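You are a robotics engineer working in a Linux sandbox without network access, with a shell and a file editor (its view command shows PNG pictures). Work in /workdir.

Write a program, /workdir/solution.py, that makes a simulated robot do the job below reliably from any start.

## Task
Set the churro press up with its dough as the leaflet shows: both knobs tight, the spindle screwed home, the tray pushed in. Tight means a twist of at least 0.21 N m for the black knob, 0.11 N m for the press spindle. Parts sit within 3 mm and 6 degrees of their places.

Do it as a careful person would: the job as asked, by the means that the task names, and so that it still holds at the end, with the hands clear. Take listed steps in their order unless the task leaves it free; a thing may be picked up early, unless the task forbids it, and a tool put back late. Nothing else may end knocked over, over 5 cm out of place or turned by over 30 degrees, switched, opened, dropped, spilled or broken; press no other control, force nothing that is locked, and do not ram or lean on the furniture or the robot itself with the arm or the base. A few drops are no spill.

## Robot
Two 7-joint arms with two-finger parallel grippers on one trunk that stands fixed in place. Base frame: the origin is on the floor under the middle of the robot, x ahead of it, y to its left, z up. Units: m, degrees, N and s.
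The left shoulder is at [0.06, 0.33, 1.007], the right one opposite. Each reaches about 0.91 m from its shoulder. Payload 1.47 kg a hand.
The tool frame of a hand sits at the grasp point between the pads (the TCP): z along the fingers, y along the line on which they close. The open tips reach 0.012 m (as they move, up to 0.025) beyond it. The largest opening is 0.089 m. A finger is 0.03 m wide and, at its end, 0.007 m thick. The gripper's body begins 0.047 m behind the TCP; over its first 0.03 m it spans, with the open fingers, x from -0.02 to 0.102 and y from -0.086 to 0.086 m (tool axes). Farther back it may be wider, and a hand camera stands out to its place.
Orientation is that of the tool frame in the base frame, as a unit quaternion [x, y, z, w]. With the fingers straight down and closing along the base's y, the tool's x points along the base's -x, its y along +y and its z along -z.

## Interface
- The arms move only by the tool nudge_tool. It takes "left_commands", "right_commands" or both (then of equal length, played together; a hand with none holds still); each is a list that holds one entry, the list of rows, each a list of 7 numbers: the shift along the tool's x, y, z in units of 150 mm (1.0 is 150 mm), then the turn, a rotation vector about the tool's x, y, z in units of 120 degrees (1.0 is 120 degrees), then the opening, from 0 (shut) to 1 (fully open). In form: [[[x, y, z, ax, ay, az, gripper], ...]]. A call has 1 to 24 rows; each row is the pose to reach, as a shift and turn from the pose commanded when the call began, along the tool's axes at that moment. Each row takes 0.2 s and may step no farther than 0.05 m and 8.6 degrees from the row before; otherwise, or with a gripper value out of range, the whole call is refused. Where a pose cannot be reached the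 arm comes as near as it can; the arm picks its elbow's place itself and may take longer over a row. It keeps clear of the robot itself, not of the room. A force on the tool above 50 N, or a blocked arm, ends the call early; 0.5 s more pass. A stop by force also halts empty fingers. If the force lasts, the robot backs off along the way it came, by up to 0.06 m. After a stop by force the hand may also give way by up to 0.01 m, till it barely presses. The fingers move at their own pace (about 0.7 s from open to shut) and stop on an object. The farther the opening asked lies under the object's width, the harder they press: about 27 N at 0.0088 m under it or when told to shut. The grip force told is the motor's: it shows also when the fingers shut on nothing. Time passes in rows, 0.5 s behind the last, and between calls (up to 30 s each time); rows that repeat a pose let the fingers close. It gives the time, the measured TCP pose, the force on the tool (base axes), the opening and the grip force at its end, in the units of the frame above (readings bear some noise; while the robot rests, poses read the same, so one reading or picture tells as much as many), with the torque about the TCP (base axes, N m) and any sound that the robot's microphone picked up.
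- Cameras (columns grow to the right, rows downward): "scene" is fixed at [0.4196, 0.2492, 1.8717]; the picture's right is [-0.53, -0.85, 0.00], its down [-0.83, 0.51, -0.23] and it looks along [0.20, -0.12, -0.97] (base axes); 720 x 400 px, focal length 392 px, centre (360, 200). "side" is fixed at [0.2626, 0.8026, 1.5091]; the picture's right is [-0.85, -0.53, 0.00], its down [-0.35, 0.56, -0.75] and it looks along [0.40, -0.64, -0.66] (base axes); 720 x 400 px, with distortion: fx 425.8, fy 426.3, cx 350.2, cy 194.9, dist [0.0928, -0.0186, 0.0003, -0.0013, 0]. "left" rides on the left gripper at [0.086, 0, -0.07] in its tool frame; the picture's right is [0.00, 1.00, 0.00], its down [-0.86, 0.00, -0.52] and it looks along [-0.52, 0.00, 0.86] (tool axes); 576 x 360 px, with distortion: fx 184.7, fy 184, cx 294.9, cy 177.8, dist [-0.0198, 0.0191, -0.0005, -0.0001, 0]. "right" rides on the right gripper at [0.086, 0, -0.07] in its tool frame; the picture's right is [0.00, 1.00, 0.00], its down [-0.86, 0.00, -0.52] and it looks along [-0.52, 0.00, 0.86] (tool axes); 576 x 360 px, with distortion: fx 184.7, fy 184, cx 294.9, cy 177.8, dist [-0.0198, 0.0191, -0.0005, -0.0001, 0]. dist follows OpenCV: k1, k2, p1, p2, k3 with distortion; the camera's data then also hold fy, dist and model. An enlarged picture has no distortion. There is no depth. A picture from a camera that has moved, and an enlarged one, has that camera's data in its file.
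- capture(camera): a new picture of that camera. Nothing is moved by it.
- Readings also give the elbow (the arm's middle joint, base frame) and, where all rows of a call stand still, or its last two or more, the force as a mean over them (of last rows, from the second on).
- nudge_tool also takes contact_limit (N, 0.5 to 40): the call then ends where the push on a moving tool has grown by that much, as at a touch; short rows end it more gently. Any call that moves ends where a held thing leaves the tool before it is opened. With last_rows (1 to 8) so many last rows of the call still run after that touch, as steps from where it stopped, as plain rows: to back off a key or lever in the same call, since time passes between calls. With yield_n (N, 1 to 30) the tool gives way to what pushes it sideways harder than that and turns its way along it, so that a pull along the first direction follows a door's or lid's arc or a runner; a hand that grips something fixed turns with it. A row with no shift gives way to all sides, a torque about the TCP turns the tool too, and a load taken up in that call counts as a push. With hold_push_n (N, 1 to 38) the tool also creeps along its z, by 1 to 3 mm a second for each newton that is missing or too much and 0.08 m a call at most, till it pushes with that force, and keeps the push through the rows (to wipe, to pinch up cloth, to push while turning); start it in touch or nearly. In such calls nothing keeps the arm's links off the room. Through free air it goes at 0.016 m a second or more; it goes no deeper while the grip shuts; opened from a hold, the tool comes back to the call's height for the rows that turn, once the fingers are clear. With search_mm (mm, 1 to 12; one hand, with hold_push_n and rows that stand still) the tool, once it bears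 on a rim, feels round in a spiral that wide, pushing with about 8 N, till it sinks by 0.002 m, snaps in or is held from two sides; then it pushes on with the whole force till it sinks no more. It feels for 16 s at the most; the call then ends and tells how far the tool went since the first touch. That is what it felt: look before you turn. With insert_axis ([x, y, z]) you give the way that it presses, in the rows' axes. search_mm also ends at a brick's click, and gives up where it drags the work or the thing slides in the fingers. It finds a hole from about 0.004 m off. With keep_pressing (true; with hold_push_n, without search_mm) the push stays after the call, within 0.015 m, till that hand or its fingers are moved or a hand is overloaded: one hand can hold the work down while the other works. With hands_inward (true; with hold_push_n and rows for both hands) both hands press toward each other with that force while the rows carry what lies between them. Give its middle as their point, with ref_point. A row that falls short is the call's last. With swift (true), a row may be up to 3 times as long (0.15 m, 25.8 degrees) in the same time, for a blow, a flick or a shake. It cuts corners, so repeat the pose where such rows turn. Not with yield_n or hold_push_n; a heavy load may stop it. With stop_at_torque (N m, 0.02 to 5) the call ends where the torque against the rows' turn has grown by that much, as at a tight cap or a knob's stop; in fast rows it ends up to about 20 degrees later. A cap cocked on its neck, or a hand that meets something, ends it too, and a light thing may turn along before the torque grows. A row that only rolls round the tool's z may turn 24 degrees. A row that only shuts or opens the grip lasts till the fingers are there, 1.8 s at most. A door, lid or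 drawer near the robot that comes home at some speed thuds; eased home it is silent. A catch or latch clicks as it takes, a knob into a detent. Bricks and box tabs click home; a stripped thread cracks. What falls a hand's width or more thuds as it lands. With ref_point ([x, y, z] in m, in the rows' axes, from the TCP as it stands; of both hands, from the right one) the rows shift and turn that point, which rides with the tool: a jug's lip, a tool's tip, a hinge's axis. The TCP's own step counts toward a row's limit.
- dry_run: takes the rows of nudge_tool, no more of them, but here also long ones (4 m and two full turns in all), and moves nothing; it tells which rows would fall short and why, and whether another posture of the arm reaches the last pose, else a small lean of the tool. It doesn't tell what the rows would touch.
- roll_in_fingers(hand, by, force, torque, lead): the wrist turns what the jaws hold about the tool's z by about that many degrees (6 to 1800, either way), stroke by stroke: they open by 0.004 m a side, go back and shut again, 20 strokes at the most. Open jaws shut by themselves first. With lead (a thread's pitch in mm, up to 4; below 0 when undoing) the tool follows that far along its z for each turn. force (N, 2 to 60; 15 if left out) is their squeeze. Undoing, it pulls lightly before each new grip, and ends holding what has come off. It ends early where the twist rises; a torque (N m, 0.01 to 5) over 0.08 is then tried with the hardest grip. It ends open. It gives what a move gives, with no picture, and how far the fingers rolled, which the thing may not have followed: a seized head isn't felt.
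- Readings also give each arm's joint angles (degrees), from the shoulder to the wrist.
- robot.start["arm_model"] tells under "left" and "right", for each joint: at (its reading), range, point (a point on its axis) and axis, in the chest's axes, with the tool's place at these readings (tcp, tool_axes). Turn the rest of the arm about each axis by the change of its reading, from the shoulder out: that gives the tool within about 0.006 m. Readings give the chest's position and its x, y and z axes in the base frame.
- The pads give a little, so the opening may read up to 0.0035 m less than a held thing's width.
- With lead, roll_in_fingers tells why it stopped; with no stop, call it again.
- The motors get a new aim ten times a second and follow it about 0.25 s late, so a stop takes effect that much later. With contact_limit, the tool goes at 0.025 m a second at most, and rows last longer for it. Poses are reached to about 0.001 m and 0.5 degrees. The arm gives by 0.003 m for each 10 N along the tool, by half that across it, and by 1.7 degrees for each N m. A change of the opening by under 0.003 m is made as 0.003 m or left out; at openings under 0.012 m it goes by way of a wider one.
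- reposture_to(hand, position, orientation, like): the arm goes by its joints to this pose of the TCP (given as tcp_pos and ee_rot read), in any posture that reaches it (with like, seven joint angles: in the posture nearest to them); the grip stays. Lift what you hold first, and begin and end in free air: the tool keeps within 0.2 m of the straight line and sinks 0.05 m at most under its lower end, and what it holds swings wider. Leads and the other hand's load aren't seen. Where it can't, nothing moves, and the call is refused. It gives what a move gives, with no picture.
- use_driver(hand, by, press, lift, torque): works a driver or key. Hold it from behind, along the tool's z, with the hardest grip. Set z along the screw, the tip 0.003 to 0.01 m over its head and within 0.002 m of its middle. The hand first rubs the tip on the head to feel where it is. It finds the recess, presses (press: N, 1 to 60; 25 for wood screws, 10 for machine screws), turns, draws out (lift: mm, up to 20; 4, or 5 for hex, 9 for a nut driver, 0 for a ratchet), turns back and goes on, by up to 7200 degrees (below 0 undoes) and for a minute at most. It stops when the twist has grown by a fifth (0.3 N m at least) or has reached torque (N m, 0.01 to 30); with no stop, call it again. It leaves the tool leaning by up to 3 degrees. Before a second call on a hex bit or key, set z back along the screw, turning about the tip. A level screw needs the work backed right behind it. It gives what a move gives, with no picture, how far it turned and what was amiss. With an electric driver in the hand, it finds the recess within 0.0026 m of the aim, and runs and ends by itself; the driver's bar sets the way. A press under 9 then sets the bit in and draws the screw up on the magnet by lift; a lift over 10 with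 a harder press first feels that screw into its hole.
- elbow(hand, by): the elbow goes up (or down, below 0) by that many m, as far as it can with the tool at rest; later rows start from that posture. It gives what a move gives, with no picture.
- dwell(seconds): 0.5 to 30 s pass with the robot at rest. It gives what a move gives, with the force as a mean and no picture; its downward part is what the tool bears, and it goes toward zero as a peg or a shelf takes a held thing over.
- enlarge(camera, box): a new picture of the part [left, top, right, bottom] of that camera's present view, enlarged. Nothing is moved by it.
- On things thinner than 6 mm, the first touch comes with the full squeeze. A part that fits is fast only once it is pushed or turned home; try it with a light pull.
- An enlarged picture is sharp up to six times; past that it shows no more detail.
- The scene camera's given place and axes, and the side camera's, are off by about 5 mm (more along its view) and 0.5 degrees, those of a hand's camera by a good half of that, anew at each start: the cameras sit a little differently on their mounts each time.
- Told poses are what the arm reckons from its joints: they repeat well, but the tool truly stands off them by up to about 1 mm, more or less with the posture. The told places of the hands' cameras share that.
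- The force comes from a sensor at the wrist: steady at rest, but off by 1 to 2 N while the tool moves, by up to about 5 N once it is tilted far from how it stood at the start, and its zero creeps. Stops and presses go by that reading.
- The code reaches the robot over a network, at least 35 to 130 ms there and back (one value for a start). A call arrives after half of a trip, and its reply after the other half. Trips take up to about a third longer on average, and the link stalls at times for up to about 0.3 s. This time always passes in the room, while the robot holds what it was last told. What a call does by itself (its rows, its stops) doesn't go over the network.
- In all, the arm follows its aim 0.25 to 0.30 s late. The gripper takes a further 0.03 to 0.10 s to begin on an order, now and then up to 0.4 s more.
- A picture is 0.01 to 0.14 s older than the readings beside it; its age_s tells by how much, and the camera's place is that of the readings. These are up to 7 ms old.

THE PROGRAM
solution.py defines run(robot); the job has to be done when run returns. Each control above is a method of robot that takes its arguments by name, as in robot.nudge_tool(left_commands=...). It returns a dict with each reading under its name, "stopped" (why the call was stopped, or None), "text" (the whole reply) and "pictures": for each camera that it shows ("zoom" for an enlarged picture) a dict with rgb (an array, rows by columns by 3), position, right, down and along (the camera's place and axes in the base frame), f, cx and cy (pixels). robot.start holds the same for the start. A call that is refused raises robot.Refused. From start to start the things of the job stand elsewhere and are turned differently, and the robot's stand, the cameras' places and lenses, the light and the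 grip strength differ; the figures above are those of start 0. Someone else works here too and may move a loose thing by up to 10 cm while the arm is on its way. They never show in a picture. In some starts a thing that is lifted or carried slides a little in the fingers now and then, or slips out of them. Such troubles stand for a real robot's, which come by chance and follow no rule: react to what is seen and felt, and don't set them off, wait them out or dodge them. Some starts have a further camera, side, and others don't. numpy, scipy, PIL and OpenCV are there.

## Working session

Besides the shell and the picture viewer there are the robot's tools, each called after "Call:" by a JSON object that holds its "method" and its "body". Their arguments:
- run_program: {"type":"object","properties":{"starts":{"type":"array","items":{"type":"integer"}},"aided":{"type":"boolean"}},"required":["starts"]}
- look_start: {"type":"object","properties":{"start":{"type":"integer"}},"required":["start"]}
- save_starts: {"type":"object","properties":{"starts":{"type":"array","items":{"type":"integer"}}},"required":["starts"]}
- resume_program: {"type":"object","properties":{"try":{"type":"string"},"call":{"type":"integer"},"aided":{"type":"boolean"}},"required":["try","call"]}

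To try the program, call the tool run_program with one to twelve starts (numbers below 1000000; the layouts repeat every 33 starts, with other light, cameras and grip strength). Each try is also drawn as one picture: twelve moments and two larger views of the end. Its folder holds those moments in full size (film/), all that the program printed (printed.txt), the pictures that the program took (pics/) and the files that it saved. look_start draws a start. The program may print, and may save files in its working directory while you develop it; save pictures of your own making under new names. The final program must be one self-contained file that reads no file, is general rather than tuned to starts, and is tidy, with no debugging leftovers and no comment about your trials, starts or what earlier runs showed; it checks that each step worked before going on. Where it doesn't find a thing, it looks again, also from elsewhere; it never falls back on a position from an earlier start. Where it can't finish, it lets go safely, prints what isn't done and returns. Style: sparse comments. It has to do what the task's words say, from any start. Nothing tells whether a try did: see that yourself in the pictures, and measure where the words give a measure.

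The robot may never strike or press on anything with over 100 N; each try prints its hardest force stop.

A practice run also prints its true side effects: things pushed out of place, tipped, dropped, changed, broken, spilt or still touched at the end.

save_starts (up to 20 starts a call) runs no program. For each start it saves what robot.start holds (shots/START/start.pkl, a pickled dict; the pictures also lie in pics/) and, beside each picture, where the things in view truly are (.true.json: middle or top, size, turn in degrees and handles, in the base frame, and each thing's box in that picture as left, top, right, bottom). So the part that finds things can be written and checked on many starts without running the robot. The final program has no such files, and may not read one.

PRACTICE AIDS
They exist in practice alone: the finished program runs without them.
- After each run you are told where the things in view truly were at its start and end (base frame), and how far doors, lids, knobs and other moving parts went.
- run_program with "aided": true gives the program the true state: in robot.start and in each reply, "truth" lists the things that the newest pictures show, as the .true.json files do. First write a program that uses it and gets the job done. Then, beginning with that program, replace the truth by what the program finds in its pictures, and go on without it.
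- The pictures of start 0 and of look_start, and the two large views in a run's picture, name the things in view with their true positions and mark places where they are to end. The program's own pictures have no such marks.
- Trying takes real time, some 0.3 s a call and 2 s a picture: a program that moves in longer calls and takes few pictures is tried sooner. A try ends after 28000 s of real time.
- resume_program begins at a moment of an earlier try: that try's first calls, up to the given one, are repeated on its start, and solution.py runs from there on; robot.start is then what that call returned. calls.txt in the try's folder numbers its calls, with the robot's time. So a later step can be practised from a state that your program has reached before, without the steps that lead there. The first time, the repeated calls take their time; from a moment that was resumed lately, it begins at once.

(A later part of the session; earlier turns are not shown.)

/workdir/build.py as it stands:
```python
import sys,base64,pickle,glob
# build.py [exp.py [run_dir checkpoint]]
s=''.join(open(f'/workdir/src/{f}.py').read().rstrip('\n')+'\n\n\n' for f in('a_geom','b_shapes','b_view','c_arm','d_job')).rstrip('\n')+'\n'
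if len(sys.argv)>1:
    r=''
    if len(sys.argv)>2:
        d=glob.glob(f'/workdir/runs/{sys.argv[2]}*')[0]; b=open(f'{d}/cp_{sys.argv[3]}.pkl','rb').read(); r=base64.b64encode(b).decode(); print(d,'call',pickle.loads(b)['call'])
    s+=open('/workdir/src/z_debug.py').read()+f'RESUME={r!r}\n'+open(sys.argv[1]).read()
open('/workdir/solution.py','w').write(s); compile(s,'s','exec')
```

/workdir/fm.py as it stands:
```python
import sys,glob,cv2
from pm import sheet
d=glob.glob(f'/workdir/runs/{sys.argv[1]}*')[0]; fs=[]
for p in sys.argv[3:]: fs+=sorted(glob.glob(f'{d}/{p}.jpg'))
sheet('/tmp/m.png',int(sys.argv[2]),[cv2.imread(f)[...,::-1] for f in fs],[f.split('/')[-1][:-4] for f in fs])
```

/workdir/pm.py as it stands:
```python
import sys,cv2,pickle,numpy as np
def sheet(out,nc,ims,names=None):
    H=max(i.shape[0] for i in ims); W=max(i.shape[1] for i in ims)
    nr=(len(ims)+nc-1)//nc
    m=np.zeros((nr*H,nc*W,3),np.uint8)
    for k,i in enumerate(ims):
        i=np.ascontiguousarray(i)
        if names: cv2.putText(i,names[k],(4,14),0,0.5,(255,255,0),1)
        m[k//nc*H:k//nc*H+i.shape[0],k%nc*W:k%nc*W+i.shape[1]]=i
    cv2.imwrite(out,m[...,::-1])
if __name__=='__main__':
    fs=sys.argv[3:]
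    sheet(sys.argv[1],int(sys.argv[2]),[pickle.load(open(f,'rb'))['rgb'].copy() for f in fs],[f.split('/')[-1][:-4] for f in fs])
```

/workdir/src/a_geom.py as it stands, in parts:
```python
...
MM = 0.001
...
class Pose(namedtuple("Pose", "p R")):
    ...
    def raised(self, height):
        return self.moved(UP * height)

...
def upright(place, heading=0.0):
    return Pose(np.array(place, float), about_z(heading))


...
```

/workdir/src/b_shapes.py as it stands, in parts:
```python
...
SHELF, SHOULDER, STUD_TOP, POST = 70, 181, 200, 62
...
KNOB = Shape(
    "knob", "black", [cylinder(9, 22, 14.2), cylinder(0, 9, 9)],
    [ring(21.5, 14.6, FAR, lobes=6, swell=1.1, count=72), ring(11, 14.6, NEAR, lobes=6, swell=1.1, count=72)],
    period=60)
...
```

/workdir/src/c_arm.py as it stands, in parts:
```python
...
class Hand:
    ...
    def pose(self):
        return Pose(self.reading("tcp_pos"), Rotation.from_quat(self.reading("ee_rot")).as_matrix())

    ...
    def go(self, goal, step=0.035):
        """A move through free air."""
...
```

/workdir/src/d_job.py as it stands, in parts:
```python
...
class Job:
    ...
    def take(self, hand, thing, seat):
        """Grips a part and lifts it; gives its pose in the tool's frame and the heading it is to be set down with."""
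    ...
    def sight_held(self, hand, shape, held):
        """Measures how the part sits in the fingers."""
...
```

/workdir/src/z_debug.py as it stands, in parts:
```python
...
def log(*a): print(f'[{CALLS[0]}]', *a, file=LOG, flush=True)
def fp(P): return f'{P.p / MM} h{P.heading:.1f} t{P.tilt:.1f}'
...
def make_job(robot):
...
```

```bash
cd /workdir && cat runs/014*/log.txt; cat runs/014*/printed.txt; ls runs/014*/ runs/014*/pics
```

```text
[210] reposture_to r [ 545.6 -213.2 1010.5] F [ 0.2  0.2 -0.5] M [-0.02, 0.01, -0.01] gap 37.7 0.2 q [ 11 -16   3 141   2  20  -2]   
[212] nudge_tool r [ 641.8 -190.3  918.8] F [ 0.5  0.4 -0.3] M [-0.05, 0.03, -0.04] gap 43.5 0.1 q [  9  12   3 126 -24   8  27]   
[213] nudge_tool r [ 640.9 -189.8  810.8] F [ 0.1  0.6 -0.5] M [-0.07, -0.03, -0.06] gap 43.5 0.1 q [ 27  28 -18 126 -35  -9  42]   
[214] FIT f001_knob match 1.00 [ 643.15 -189.99  739.56] h7.4 t0.0 d [ 0.29 -0.19 -0.11]
[215] nudge_tool r [ 641.4 -190.1  796.6] F [ 0.3  0.6 -0.1] M [-0.07, 0.03, -0.04] gap 43.5 0.1 q [ 27  30 -19 125 -34 -11  42]   
[216] nudge_tool r [ 641.2 -189.9  772.4] F [ 0.4  0.8 -0.6] M [-0.09, 0.02, -0.06] gap 43.5 0.1 q [ 29  34 -22 125 -33 -14  42] {'contact_limit': 5}  
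[217] FIT f002_knob match 0.79 [ 643.46 -189.81  739.35] h7.3 t0.0 d [ 0.32  0.18 -0.22]
[218] nudge_tool r [ 641.1 -189.9  772.3] F [ 0.3  0.6 -0.6] M [-0.08, 0.0, -0.05] gap 29.9 26.9 q [ 29  34 -22 125 -33 -14  42]   
[218] held [-16.91   0.26  28.38] h-179.9 t145.1 heading 30.951169267086158 gap 0.0299 hand heading 7.47044155880522
[219] nudge_tool r [ 641.  -190.4  806.7] F [ 0.2  0.7 -1. ] M [-0.07, -0.02, -0.06] gap 29.9 27.3 q [ 26  28 -18 126 -34  -9  41]   
[220] FIT f003_knob match 0.95 [ 642.54 -189.58  772.69] h8.0 t0.1 d [-0.83  0.74 -1.05]
[221] nudge_tool r [ 640.8 -190.1  916. ] F [ 0.4  0.5 -0.3] M [-0.06, 0.04, -0.04] gap 0.0 20.9 q [  7  12   4 126 -24   8  27]  stopped in row 5 (right hand): the held thing left the tool; the commanded pose is now the measured one 
[221] Traceback (most recent call last):
  File "solution.py", line 933, in run
    held=job.bring(h,thing,held,heading,seat,0.200)
  File "solution.py", line 839, in bring
    hand.go(hand.pose.raised(CRUISE - (hand.pose @ held).p[2]), step=0.025)
    ~~~~~~~^^^^^^^^^^^^^^^^^^^^^^^^^^^^^^^^^^^^^^^^^^^^^^^^^^^^^^^^^^^^^^^^
  File "solution.py", line 584, in go
    raise Retry(f"the {self.side} hand did not get there ({stopped})")
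<run_path>.Retry: the right hand did not get there (stopped in row 5 (right hand): the held thing left the tool; the commanded pose is now the measured one)

runs/014_start0/:
calls.txt
f001_knob.jpg
f001_knob.pkl
f002_knob.jpg
f002_knob.pkl
f003_knob.jpg
f003_knob.pkl
film
film.png
log.txt
pics
printed.txt
solution.py

runs/014_start0/pics:
247_zoom.json
247_zoom.png
249_zoom.json
249_zoom.png
252_zoom.json
252_zoom.png
255_zoom.json
255_zoom.png
259_zoom.json
259_zoom.png
```

```bash
cd /workdir && python3 fm.py 014 3 'f*' && cat runs/014*/calls.txt | tail -14
```

```text
208 254.9 s enlarge
209 255.1 s enlarge
210 257.8 s reposture_to
211 257.9 s enlarge
212 260.6 s nudge_tool
213 262.4 s nudge_tool
214 262.5 s enlarge
215 263.6 s nudge_tool
216 265.5 s nudge_tool
217 265.6 s enlarge
218 266.9 s nudge_tool
219 268.6 s nudge_tool
220 268.7 s enlarge
221 270.5 s nudge_tool
```

View /tmp/m.png

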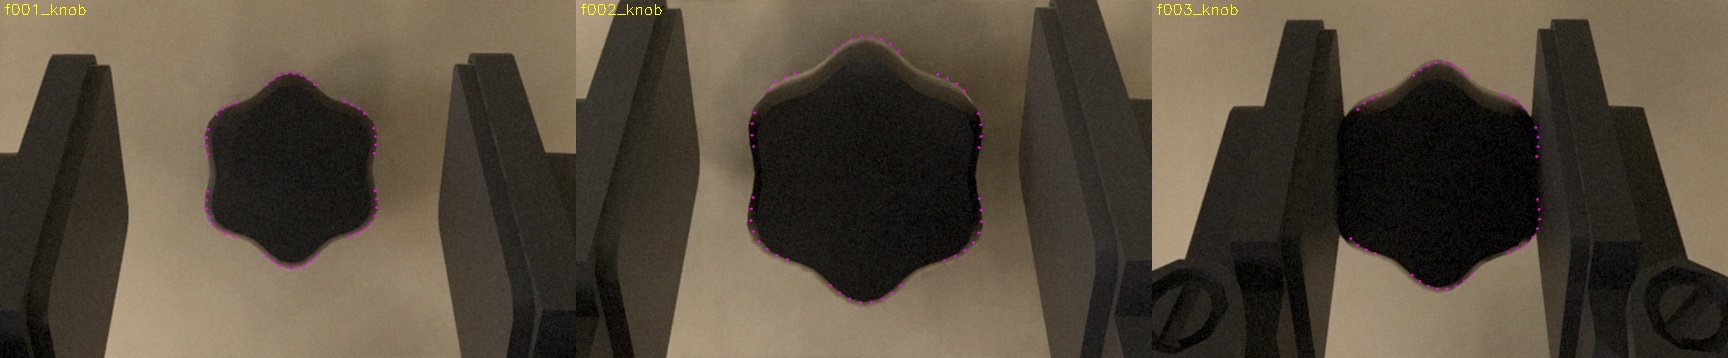

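View /workdir/runs/014_start0/film.png

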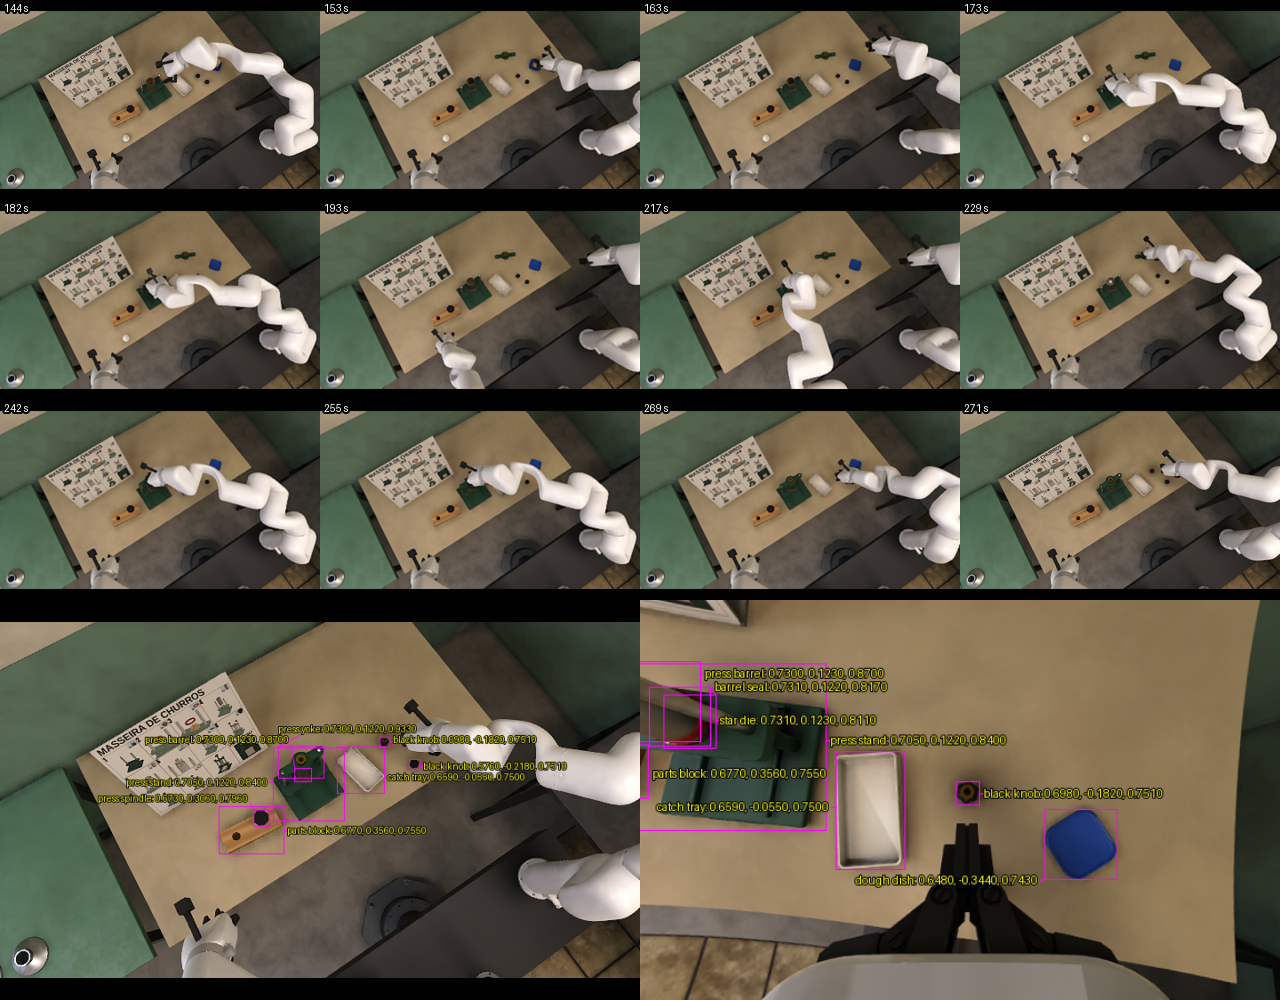

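```bash
cd /workdir && cat > e6.py <<'EOF'
def tru(h,name):
    for t in h.state.get('truth',[]) or []:
        if t['name']==name: log('  TRUTH',t['centre'],t['yaw'],t['tilt'],t['foot_top_z'])
def run(robot):
    job=make_job(robot); h=job.right
    try:
        thing=job.knobs[0]; seat=upright([0,-POST*MM,0.191])
        held,heading=job.take(h,thing,seat); log('held',fp(held),'heading',heading,'gap',h.gap, 'hand heading',h.heading)
        for i in range(12):
            held=job.sight_held(h,KNOB,held); log('held',fp(held))
            h.go(h.pose.raised(0.012),step=0.006)
        for i in range(3):
            h.go(h.pose.raised(0.1),step=0.025); h.go(h.pose.raised(-0.1),step=0.025)
            held=job.sight_held(h,KNOB,held); log('held',fp(held))
    except Exception: log(traceback.format_exc())
EOF
python3 build.py e6.py 013 yoke
```

```text
/workdir/runs/013_start0 call 209
```

Call:
{"method": "resume_program", "body": {"try": "013_start0", "call": 209}}

```text
start 0: the program ran to its end; ended at 298 s after 42 calls; force stops 0; side effects: none; picture: runs/015_start0/film.png
truly, at the start (base frame, m): press stand middle [0.705, 0.122, 0.84], turned -89.0 degrees; star die middle [0.681, 0.407, 0.771], turned -95.0 degrees; barrel seal middle [0.686, 0.546, 0.742], turned -106.0 degrees; press barrel middle [0.558, 0.255, 0.79], turned -105.0 degrees; chilled dough middle [0.648, -0.345, 0.773], turned -51.0 degrees; press piston middle [0.549, 0.428, 0.755], turned -65.0 degrees; press yoke middle [0.819, -0.208, 0.753], turned -113.0 degrees; catch tray middle [0.659, -0.055, 0.75], turned -79.0 degrees; black knob middle [0.576, -0.218, 0.751], turned -83.0 degrees; black knob middle [0.644, -0.191, 0.751], turned -83.0 degrees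; press spindle middle [0.673, 0.307, 0.796], turned -95.0 degrees; dough dish middle [0.648, -0.345, 0.743], turned -51.0 degrees
truly, at the end (base frame, m): press stand middle [0.705, 0.122, 0.84], turned -89.0 degrees; star die middle [0.731, 0.123, 0.811], turned -88.0 degrees; barrel seal middle [0.731, 0.122, 0.817], turned -133.0 degrees; press barrel middle [0.73, 0.123, 0.87], turned -98.0 degrees; press yoke middle [0.73, 0.122, 0.933], turned -89.0 degrees; catch tray middle [0.659, -0.055, 0.75], turned -79.0 degrees; black knob middle [0.572, -0.221, 0.751], turned -78.0 degrees; black knob middle [0.629, -0.223, 0.753], turned -93.0 degrees; press spindle middle [0.673, 0.306, 0.796], turned -95.0 degrees; dough dish middle [0.648, -0.344, 0.743], turned -51.0 degrees; parts block middle [0.677, 0.356, 0.755], turned -95.0 degrees
```

```bash
cd /workdir && cat runs/015*/log.txt | cut -c1-260
```

```text
[210] reposture_to r [ 545.1 -213.4 1010.2] F [-0.1  0.4 -0.3] M [-0.06, -0.03, -0.03] gap 37.7 0.1 q [ 11 -16   2 141   2  20  -2]   
[212] nudge_tool r [ 642.6 -190.4  918.2] F [ 0.1  0.5 -0.5] M [-0.06, -0.02, -0.04] gap 43.5 0.0 q [  9  12   3 126 -24   8  27]   
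[213] nudge_tool r [ 641.4 -189.4  811.6] F [ 0.1  0.4 -0.5] M [-0.06, -0.02, -0.04] gap 43.5 0.0 q [ 26  28 -18 126 -35  -9  42]   
[214] FIT f001_knob match 0.98 [ 642.99 -189.89  739.58] h7.3 t0.0 d [-0.16 -0.08 -0.1 ]
[215] nudge_tool r [ 640.8 -189.6  795.9] F [ 0.3  0.4 -0.3] M [-0.05, 0.03, -0.02] gap 43.5 0.2 q [ 28  30 -20 125 -34 -11  42]   
[216] nudge_tool r [ 641.2 -191.2  772.7] F [ 0.3  0.3 -0.2] M [-0.04, 0.02, -0.03] gap 43.5 0.0 q [ 30  34 -22 125 -33 -15  42] {'contact_limit': 5}  
[217] FIT f002_knob match 0.85 [ 643.6  -189.64  739.41] h6.9 t0.0 d [ 0.61  0.24 -0.17]
[218] nudge_tool r [ 641.5 -189.1  771.5] F [ 0.2  0.7 -0.2] M [-0.08, 0.02, -0.07] gap 43.5 0.1 q [ 30  35 -22 124 -32 -15  42] {'contact_limit': 5}  
[219] nudge_tool r [ 641.2 -189.2  771.7] F [ 0.   0.9 -0.5] M [-0.11, -0.03, -0.09] gap 29.9 26.7 q [ 30  34 -22 124 -32 -14  42]   
[219] held [-16.5    0.55  27.86] h-179.5 t145.3 heading 30.761868116382487 gap 0.0299 hand heading 7.2268005986762205
[220] FIT f003_knob match 0.70 [ 641.38 -188.73  736.32] h7.6 t0.1 d [-2.21  0.92 -3.09]
[220] held [-19.96  -0.66  29.21] h179.9 t145.4
[221] nudge_tool r [ 641.6 -189.4  784. ] F [ 0.   0.7 -0.4] M [-0.1, -0.01, -0.06] gap 29.9 27.0 q [ 29  32 -21 125 -33 -12  42]   
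[222] FIT f004_knob match 0.85 [ 642.27 -188.55  750.12] h8.3 t0.1 d [0.48 0.37 1.5 ]
[222] held [-18.67  -0.96  28.28] h179.4 t145.2
[223] nudge_tool r [ 641.2 -189.8  796.1] F [ 0.1  0.6 -0.6] M [-0.08, -0.02, -0.05] gap 29.9 26.6 q [ 28  30 -20 125 -34 -10  41]   
[224] FIT f005_knob match 0.86 [ 642.2  -189.46  762.68] h8.3 t0.1 d [ 0.33 -0.51  0.46]
[224] held [-18.19  -0.41  28.05] h179.3 t145.3
[225] nudge_tool r [ 641.3 -189.8  808.4] F [ 0.3  0.6 -0.8] M [-0.08, -0.01, -0.07] gap 29.9 27.2 q [ 26  28 -18 126 -34  -9  41]   
[226] FIT f006_knob match 0.93 [ 642.39 -189.08  776.16] h8.1 t0.2 d [0.09 0.38 1.18]
[226] held [-17.41  -0.77  27.16] h179.6 t145.2
[227] nudge_tool r [ 641.1 -189.4  820.4] F [ 0.   0.4 -0.6] M [-0.06, -0.01, -0.05] gap 29.9 27.0 q [ 24  26 -16 126 -34  -7  40]   
[228] FIT f007_knob match 0.78 [ 641.54 -188.95  786.28] h7.8 t0.2 d [-0.64 -0.27 -1.88]
[228] held [-19.03  -0.59  28.32] h179.8 t145.1
[229] nudge_tool r [ 641.6 -190.1  832.1] F [ 0.4  0.4 -0.4] M [-0.06, 0.04, -0.05] gap 29.9 26.9 q [ 22  24 -13 126 -34  -5  39]   
[230] FIT f008_knob match 0.82 [ 642.26 -189.49  798.08] h8.0 t0.4 d [0.22 0.16 0.1 ]
[230] held [-18.79  -0.72  28.37] h179.6 t144.9
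[231] nudge_tool r [ 640.8 -189.5  844. ] F [ 0.5  0.5 -0.6] M [-0.06, 0.03, -0.05] gap 29.9 27.0 q [ 20  22 -11 126 -34  -3  38]   
[232] FIT f009_knob match 0.86 [ 641.17 -189.3   809.63] h7.8 t0.6 d [-0.29 -0.41 -0.35]
[232] held [-19.26  -0.35  28.46] h179.9 t144.8
[233] nudge_tool r [ 641.4 -190.1  856.3] F [ 0.1  0.3 -0.4] M [-0.06, 0.0, -0.03] gap 29.9 26.5 q [ 15  20  -6 126 -38   0  41]   
[234] FIT f010_knob match 0.75 [ 641.94 -189.99  822.08] h8.4 t0.7 d [ 0.17 -0.08  0.15]
[234] held [-19.05  -0.25  28.43] h179.5 t144.7
[235] nudge_tool r [ 640.7 -190.   868.3] F [ 0.4  0.5 -0.7] M [-0.06, 0.01, -0.04] gap 29.9 26.6 q [ 13  18  -3 126 -36   1  39]   
[236] FIT f011_knob match 0.73 [ 640.92 -189.62  833.94] h8.0 t0.9 d [-0.32  0.26 -0.15]
[236] held [-19.37  -0.55  28.39] h179.8 t144.6
[237] nudge_tool r [ 641.1 -190.3  880.2] F [ 0.   0.5 -0.8] M [-0.07, -0.05, -0.06] gap 29.9 26.8 q [ 10  16   0 126 -34   3  36]   
[238] FIT f012_knob match 0.80 [ 641.31 -189.73  846.76] h8.1 t1.0 d [-0.    0.19  0.92]
[238] held [-18.82  -0.73  27.64] h179.8 t144.4
[239] nudge_tool r [ 641.  -190.4  892.5] F [ 0.7  0.2 -1. ] M [-0.03, 0.02, -0.02] gap 29.9 27.4 q [  9  15   2 126 -32   5  34]   
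[240] FIT f013_knob match 0.85 [ 641.06 -189.54  858.31] h8.2 t1.2 d [-0.15  0.29 -0.74]
[240] held [-19.34  -1.05  28.19] h179.8 t144.2
[241] nudge_tool r [ 641.5 -190.5  904.6] F [ 0.5  0.3 -0.5] M [-0.06, 0.04, -0.03] gap 29.9 27.2 q [  7  14   4 126 -29   7  32]   
[242] FIT f014_knob match 0.83 [ 641.93 -189.68  870.97] h9.2 t1.2 d [ 0.37 -0.04  0.56]
[242] held [-18.72  -0.96  27.93] h179.0 t144.3
[243] nudge_tool r [ 641.3 -190.4  916.5] F [ 0.5  0.5 -0.5] M [-0.08, 0.05, -0.05] gap 29.9 27.0 q [  6  12   6 126 -27   8  29]   
[244] nudge_tool r [ 641.  -191.  1016.8] F [ 0.6  0.2 -0.5] M [-0.05, 0.05, -0.02] gap 29.9 27.4 q [  2   3  12 120 -12  23  16]   
[245] nudge_tool r [ 640.7 -190.9  916.1] F [ 0.5  0.4 -0.5] M [-0.06, 0.03, -0.04] gap 29.9 27.1 q [  5  12   7 126 -26   8  29]   
[246] FIT f015_knob match 0.93 [ 640.8  -189.7   883.94] h7.7 t1.7 d [-0.37  0.12  1.46]
[246] held [-18.18  -1.13  26.53] h-179.6 t144.1
[247] nudge_tool r [ 640.9 -189.7 1016. ] F [ 0.3  0.5 -1.2] M [-0.07, -0.03, -0.04] gap 29.9 27.0 q [  1   3  13 120 -11  23  16]   
[248] nudge_tool r [ 640.4 -189.8  916.1] F [ 0.5  0.5 -0.6] M [-0.08, 0.03, -0.05] gap 29.9 27.1 q [  5  12   7 126 -26   8  29]   
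[249] FIT f016_knob match 0.90 [ 640.53 -188.71  883.51] h7.7 t2.0 d [ 0.03 -0.14 -0.43]
[249] held [-18.42  -0.99  26.89] h-179.6 t143.7
[250] nudge_tool r [ 640.8 -189.8 1015.9] F [ 0.4  0.7 -0.6] M [-0.1, 0.02, -0.07] gap 29.9 26.9 q [  1   3  13 120 -11  23  16]   
[251] nudge_tool r [ 640.8 -189.9  917. ] F [ 0.3  0.4 -0.1] M [-0.06, 0.05, -0.03] gap 0.0 20.9 q [  5  12   7 126 -26   8  29]  stopped in row 5 (right hand): the held thing left the tool; the commanded pose is now the measured one ['heard: thud']
[251] Traceback (most recent call last):
  File "solution.py", line 933, in run
    h.go(h.pose.raised(0.1),step=0.025); h.go(h.pose.raised(-0.1),step=0.025)
                                         ~~~~^^^^^^^^^^^^^^^^^^^^^^^^^^^^^^^^
  File "solution.py", line 584, in go
    raise Retry(f"the {self.side} hand did not get there ({stopped})")
<run_path>.Retry: the right hand did not get there (stopped in row 5 (right hand): the held thing left the tool; the commanded pose is now the measured one)
```

View /workdir/runs/015_start0/film.png

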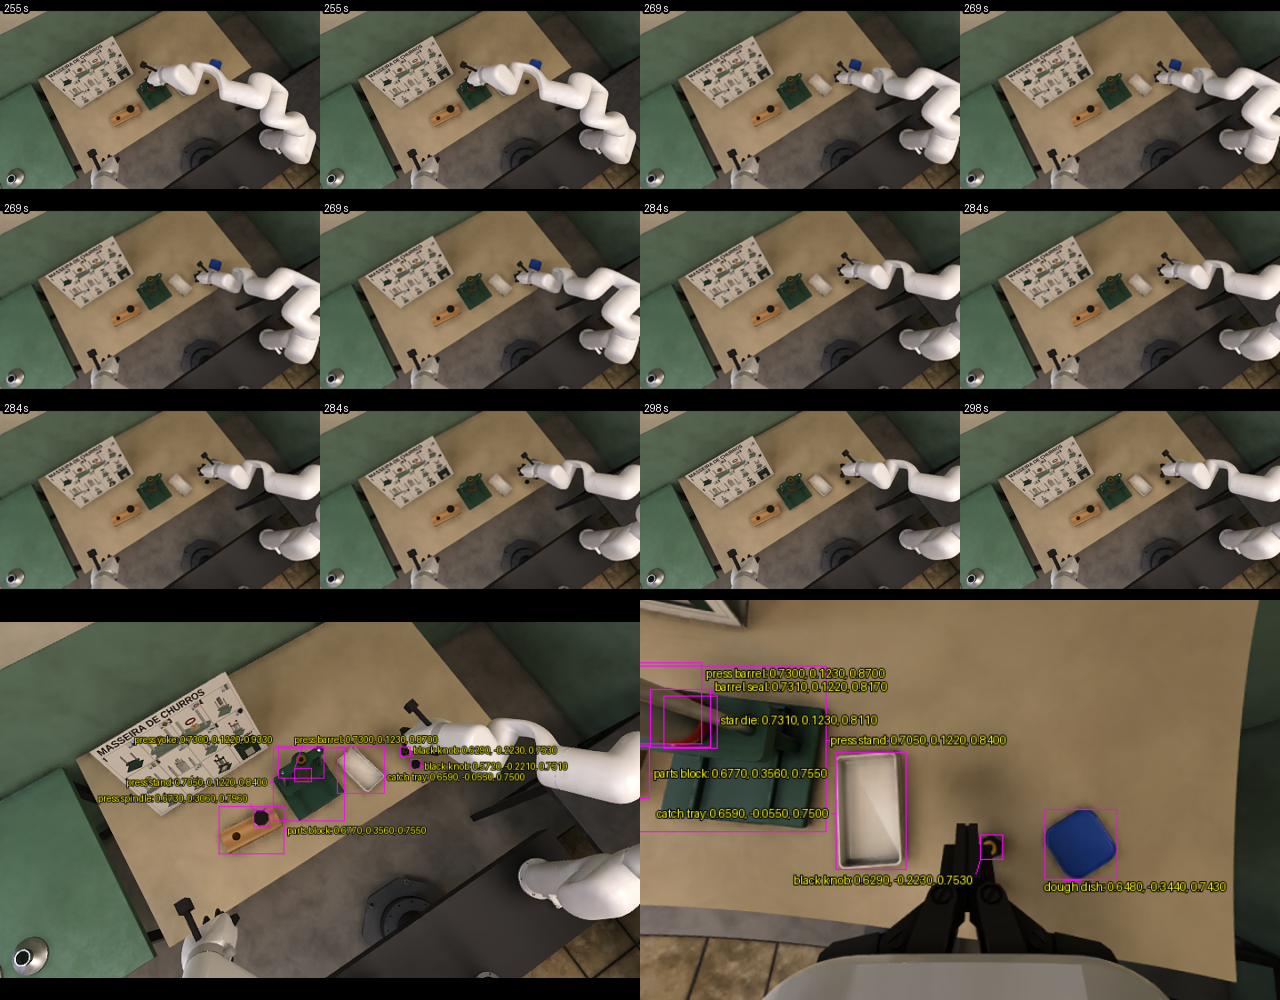

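```bash
cd /workdir && python3 fm.py 015 4 'f00[3-9]*' 'f01*' && cat runs/015*/calls.txt | tail -14
```

```text
238 282.7 s enlarge
239 284.2 s nudge_tool
240 284.3 s enlarge
241 285.8 s nudge_tool
242 286.0 s enlarge
243 287.5 s nudge_tool
244 289.1 s nudge_tool
245 290.8 s nudge_tool
246 290.9 s enlarge
247 292.6 s nudge_tool
248 294.3 s nudge_tool
249 294.4 s enlarge
250 296.1 s nudge_tool
251 297.6 s nudge_tool
```

View /tmp/m.png

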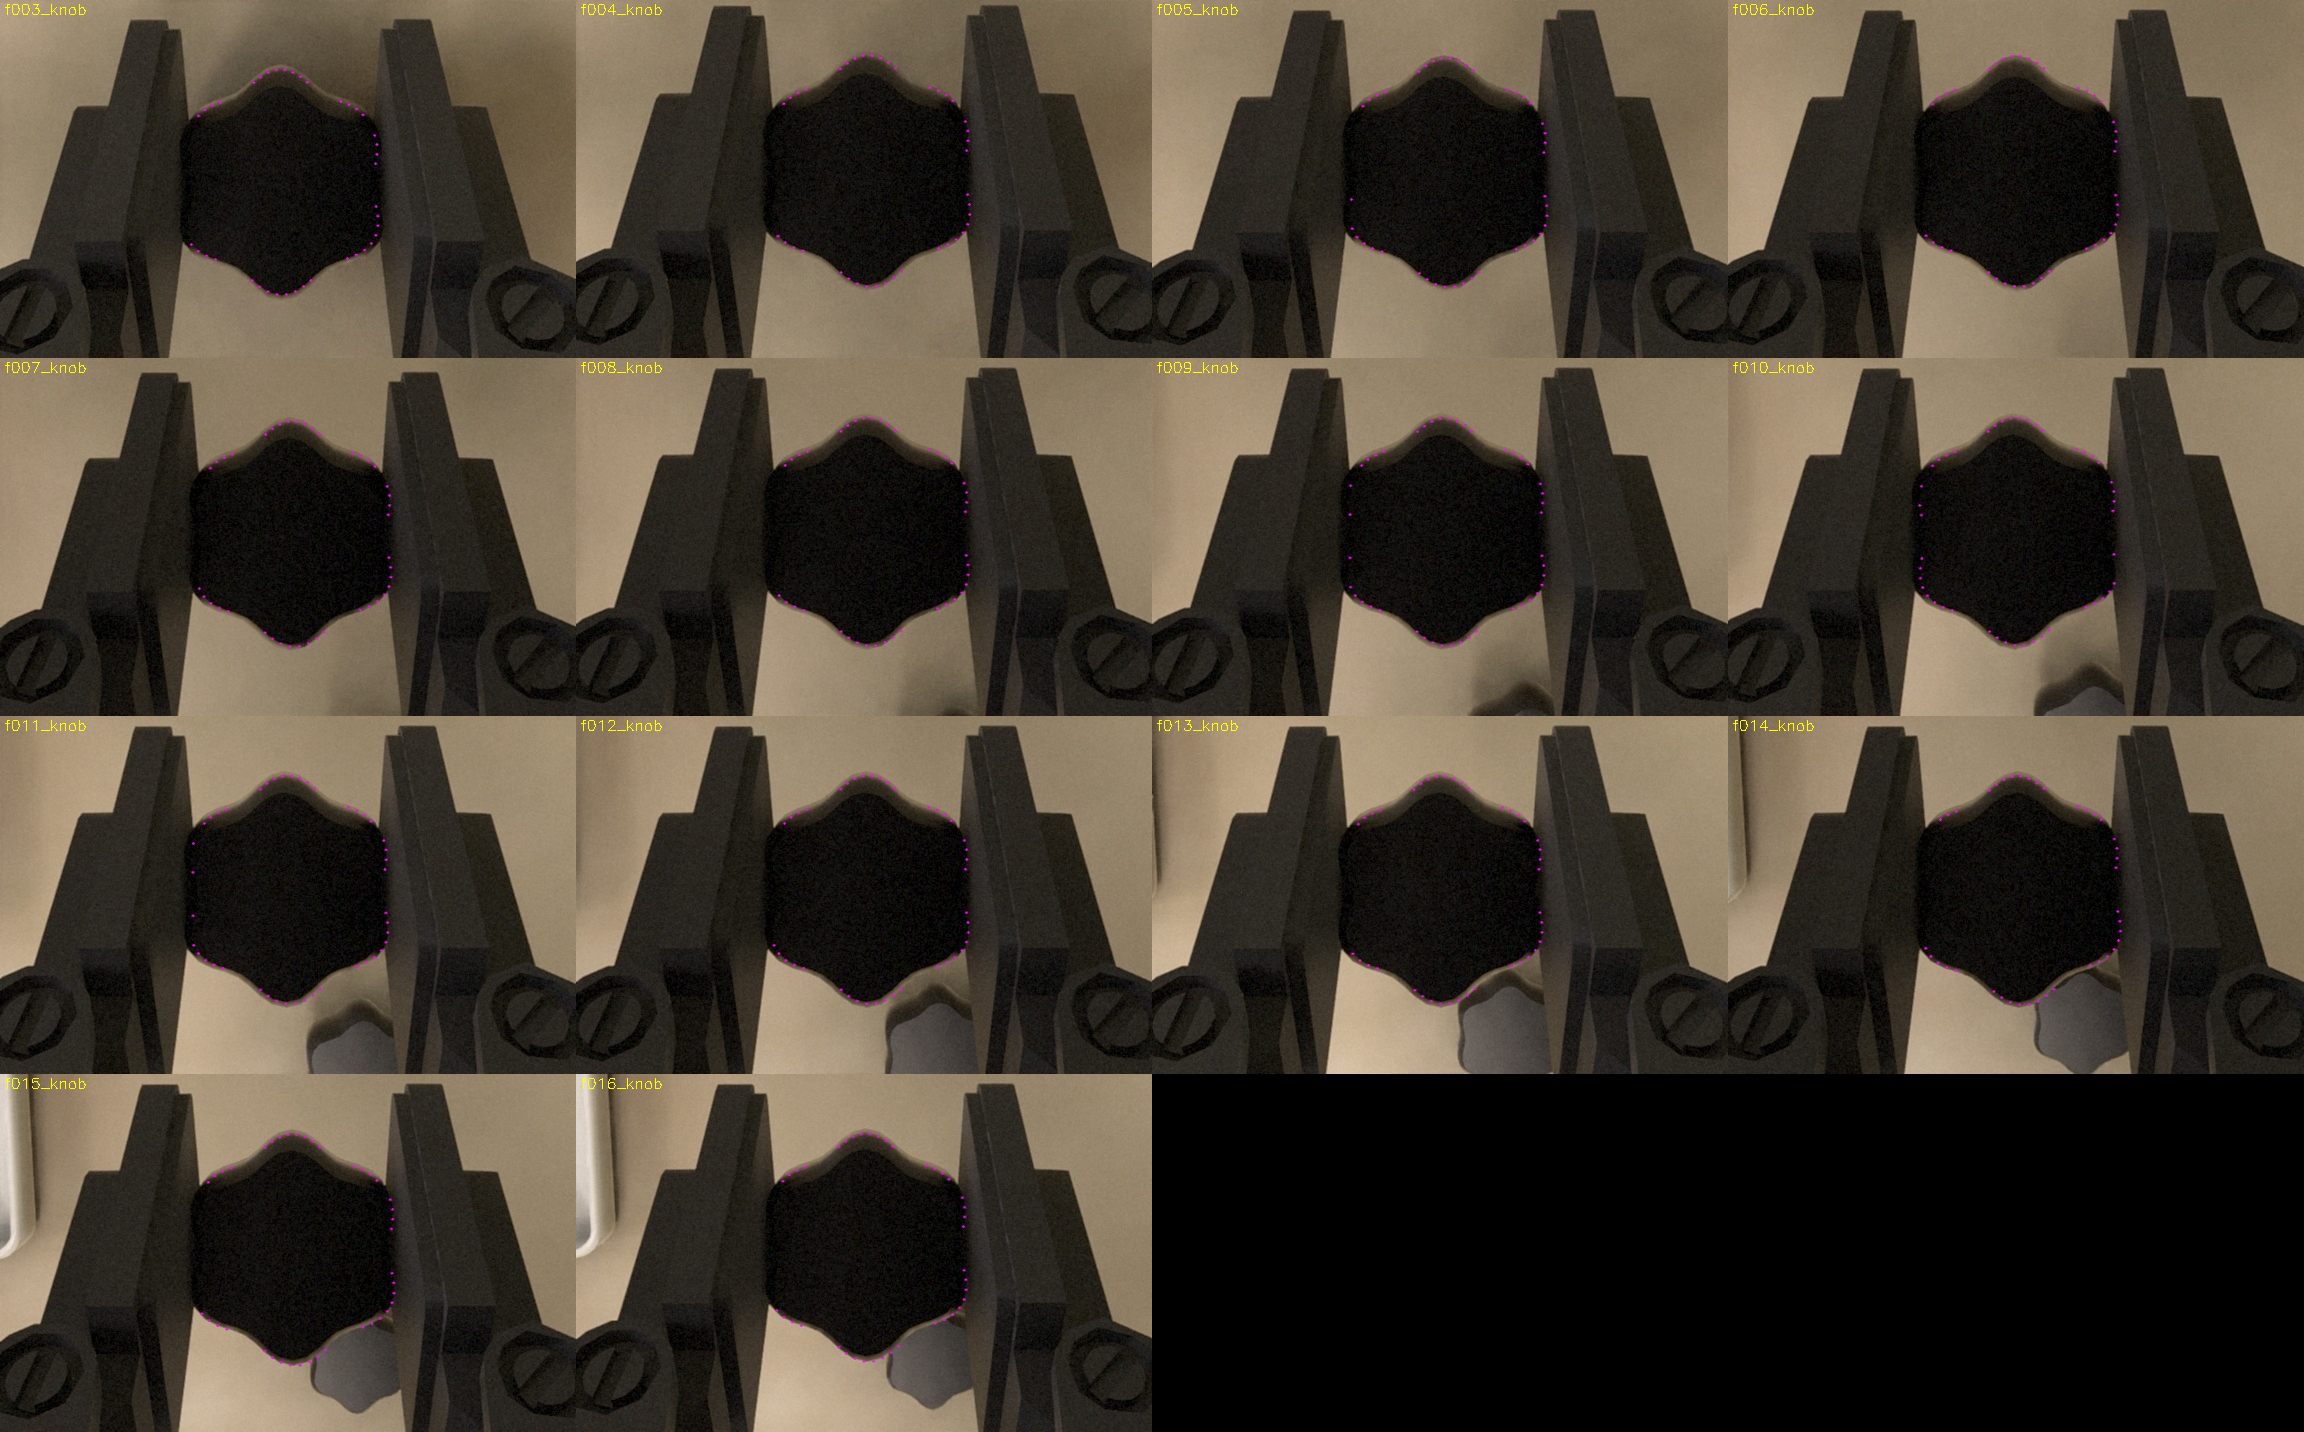

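```bash
cd /workdir && python3 build.py e5.py 013 yoke
```

```text
/workdir/runs/013_start0 call 209
```

Call:
{"method": "resume_program", "body": {"try": "013_start0", "call": 209, "aided": true}}

```text
start 0: the program ran to its end; ended at 382 s after 83 calls; force stops 0; side effects: churro knob2 is still touched; picture: runs/016_start0/film.png
truly, at the start (base frame, m): press stand middle [0.705, 0.122, 0.84], turned -89.0 degrees; star die middle [0.681, 0.407, 0.771], turned -95.0 degrees; barrel seal middle [0.686, 0.546, 0.742], turned -106.0 degrees; press barrel middle [0.558, 0.255, 0.79], turned -105.0 degrees; chilled dough middle [0.648, -0.345, 0.773], turned -51.0 degrees; press piston middle [0.549, 0.428, 0.755], turned -65.0 degrees; press yoke middle [0.819, -0.208, 0.753], turned -113.0 degrees; catch tray middle [0.659, -0.055, 0.75], turned -79.0 degrees; black knob middle [0.576, -0.218, 0.751], turned -83.0 degrees; black knob middle [0.644, -0.191, 0.751], turned -83.0 degrees; press spindle middle [0.673, 0.307, 0.796], turned -95.0 degrees; dough dish middle [0.648, -0.345, 0.743], turned -51.0 degrees
truly, at the end (base frame, m): press stand middle [0.705, 0.122, 0.84], turned -89.0 degrees; star die middle [0.731, 0.123, 0.811], turned -88.0 degrees; barrel seal middle [0.731, 0.122, 0.817], turned -133.0 degrees; press barrel middle [0.73, 0.123, 0.87], turned -98.0 degrees; press piston middle [0.731, 0.123, 0.901], turned -75.0 degrees; press yoke middle [0.73, 0.122, 0.933], turned -89.0 degrees; catch tray middle [0.659, -0.055, 0.75], turned -79.0 degrees; black knob middle [0.576, -0.218, 0.751], turned -83.0 degrees; black knob middle [0.731, 0.06, 0.947], turned -29.0 degrees; press spindle middle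 [0.673, 0.306, 0.796], turned -95.0 degrees; parts block middle [0.677, 0.356, 0.755], turned -95.0 degrees; leaflet middle [0.983, 0.381, 0.873], turned -88.0 degrees
```

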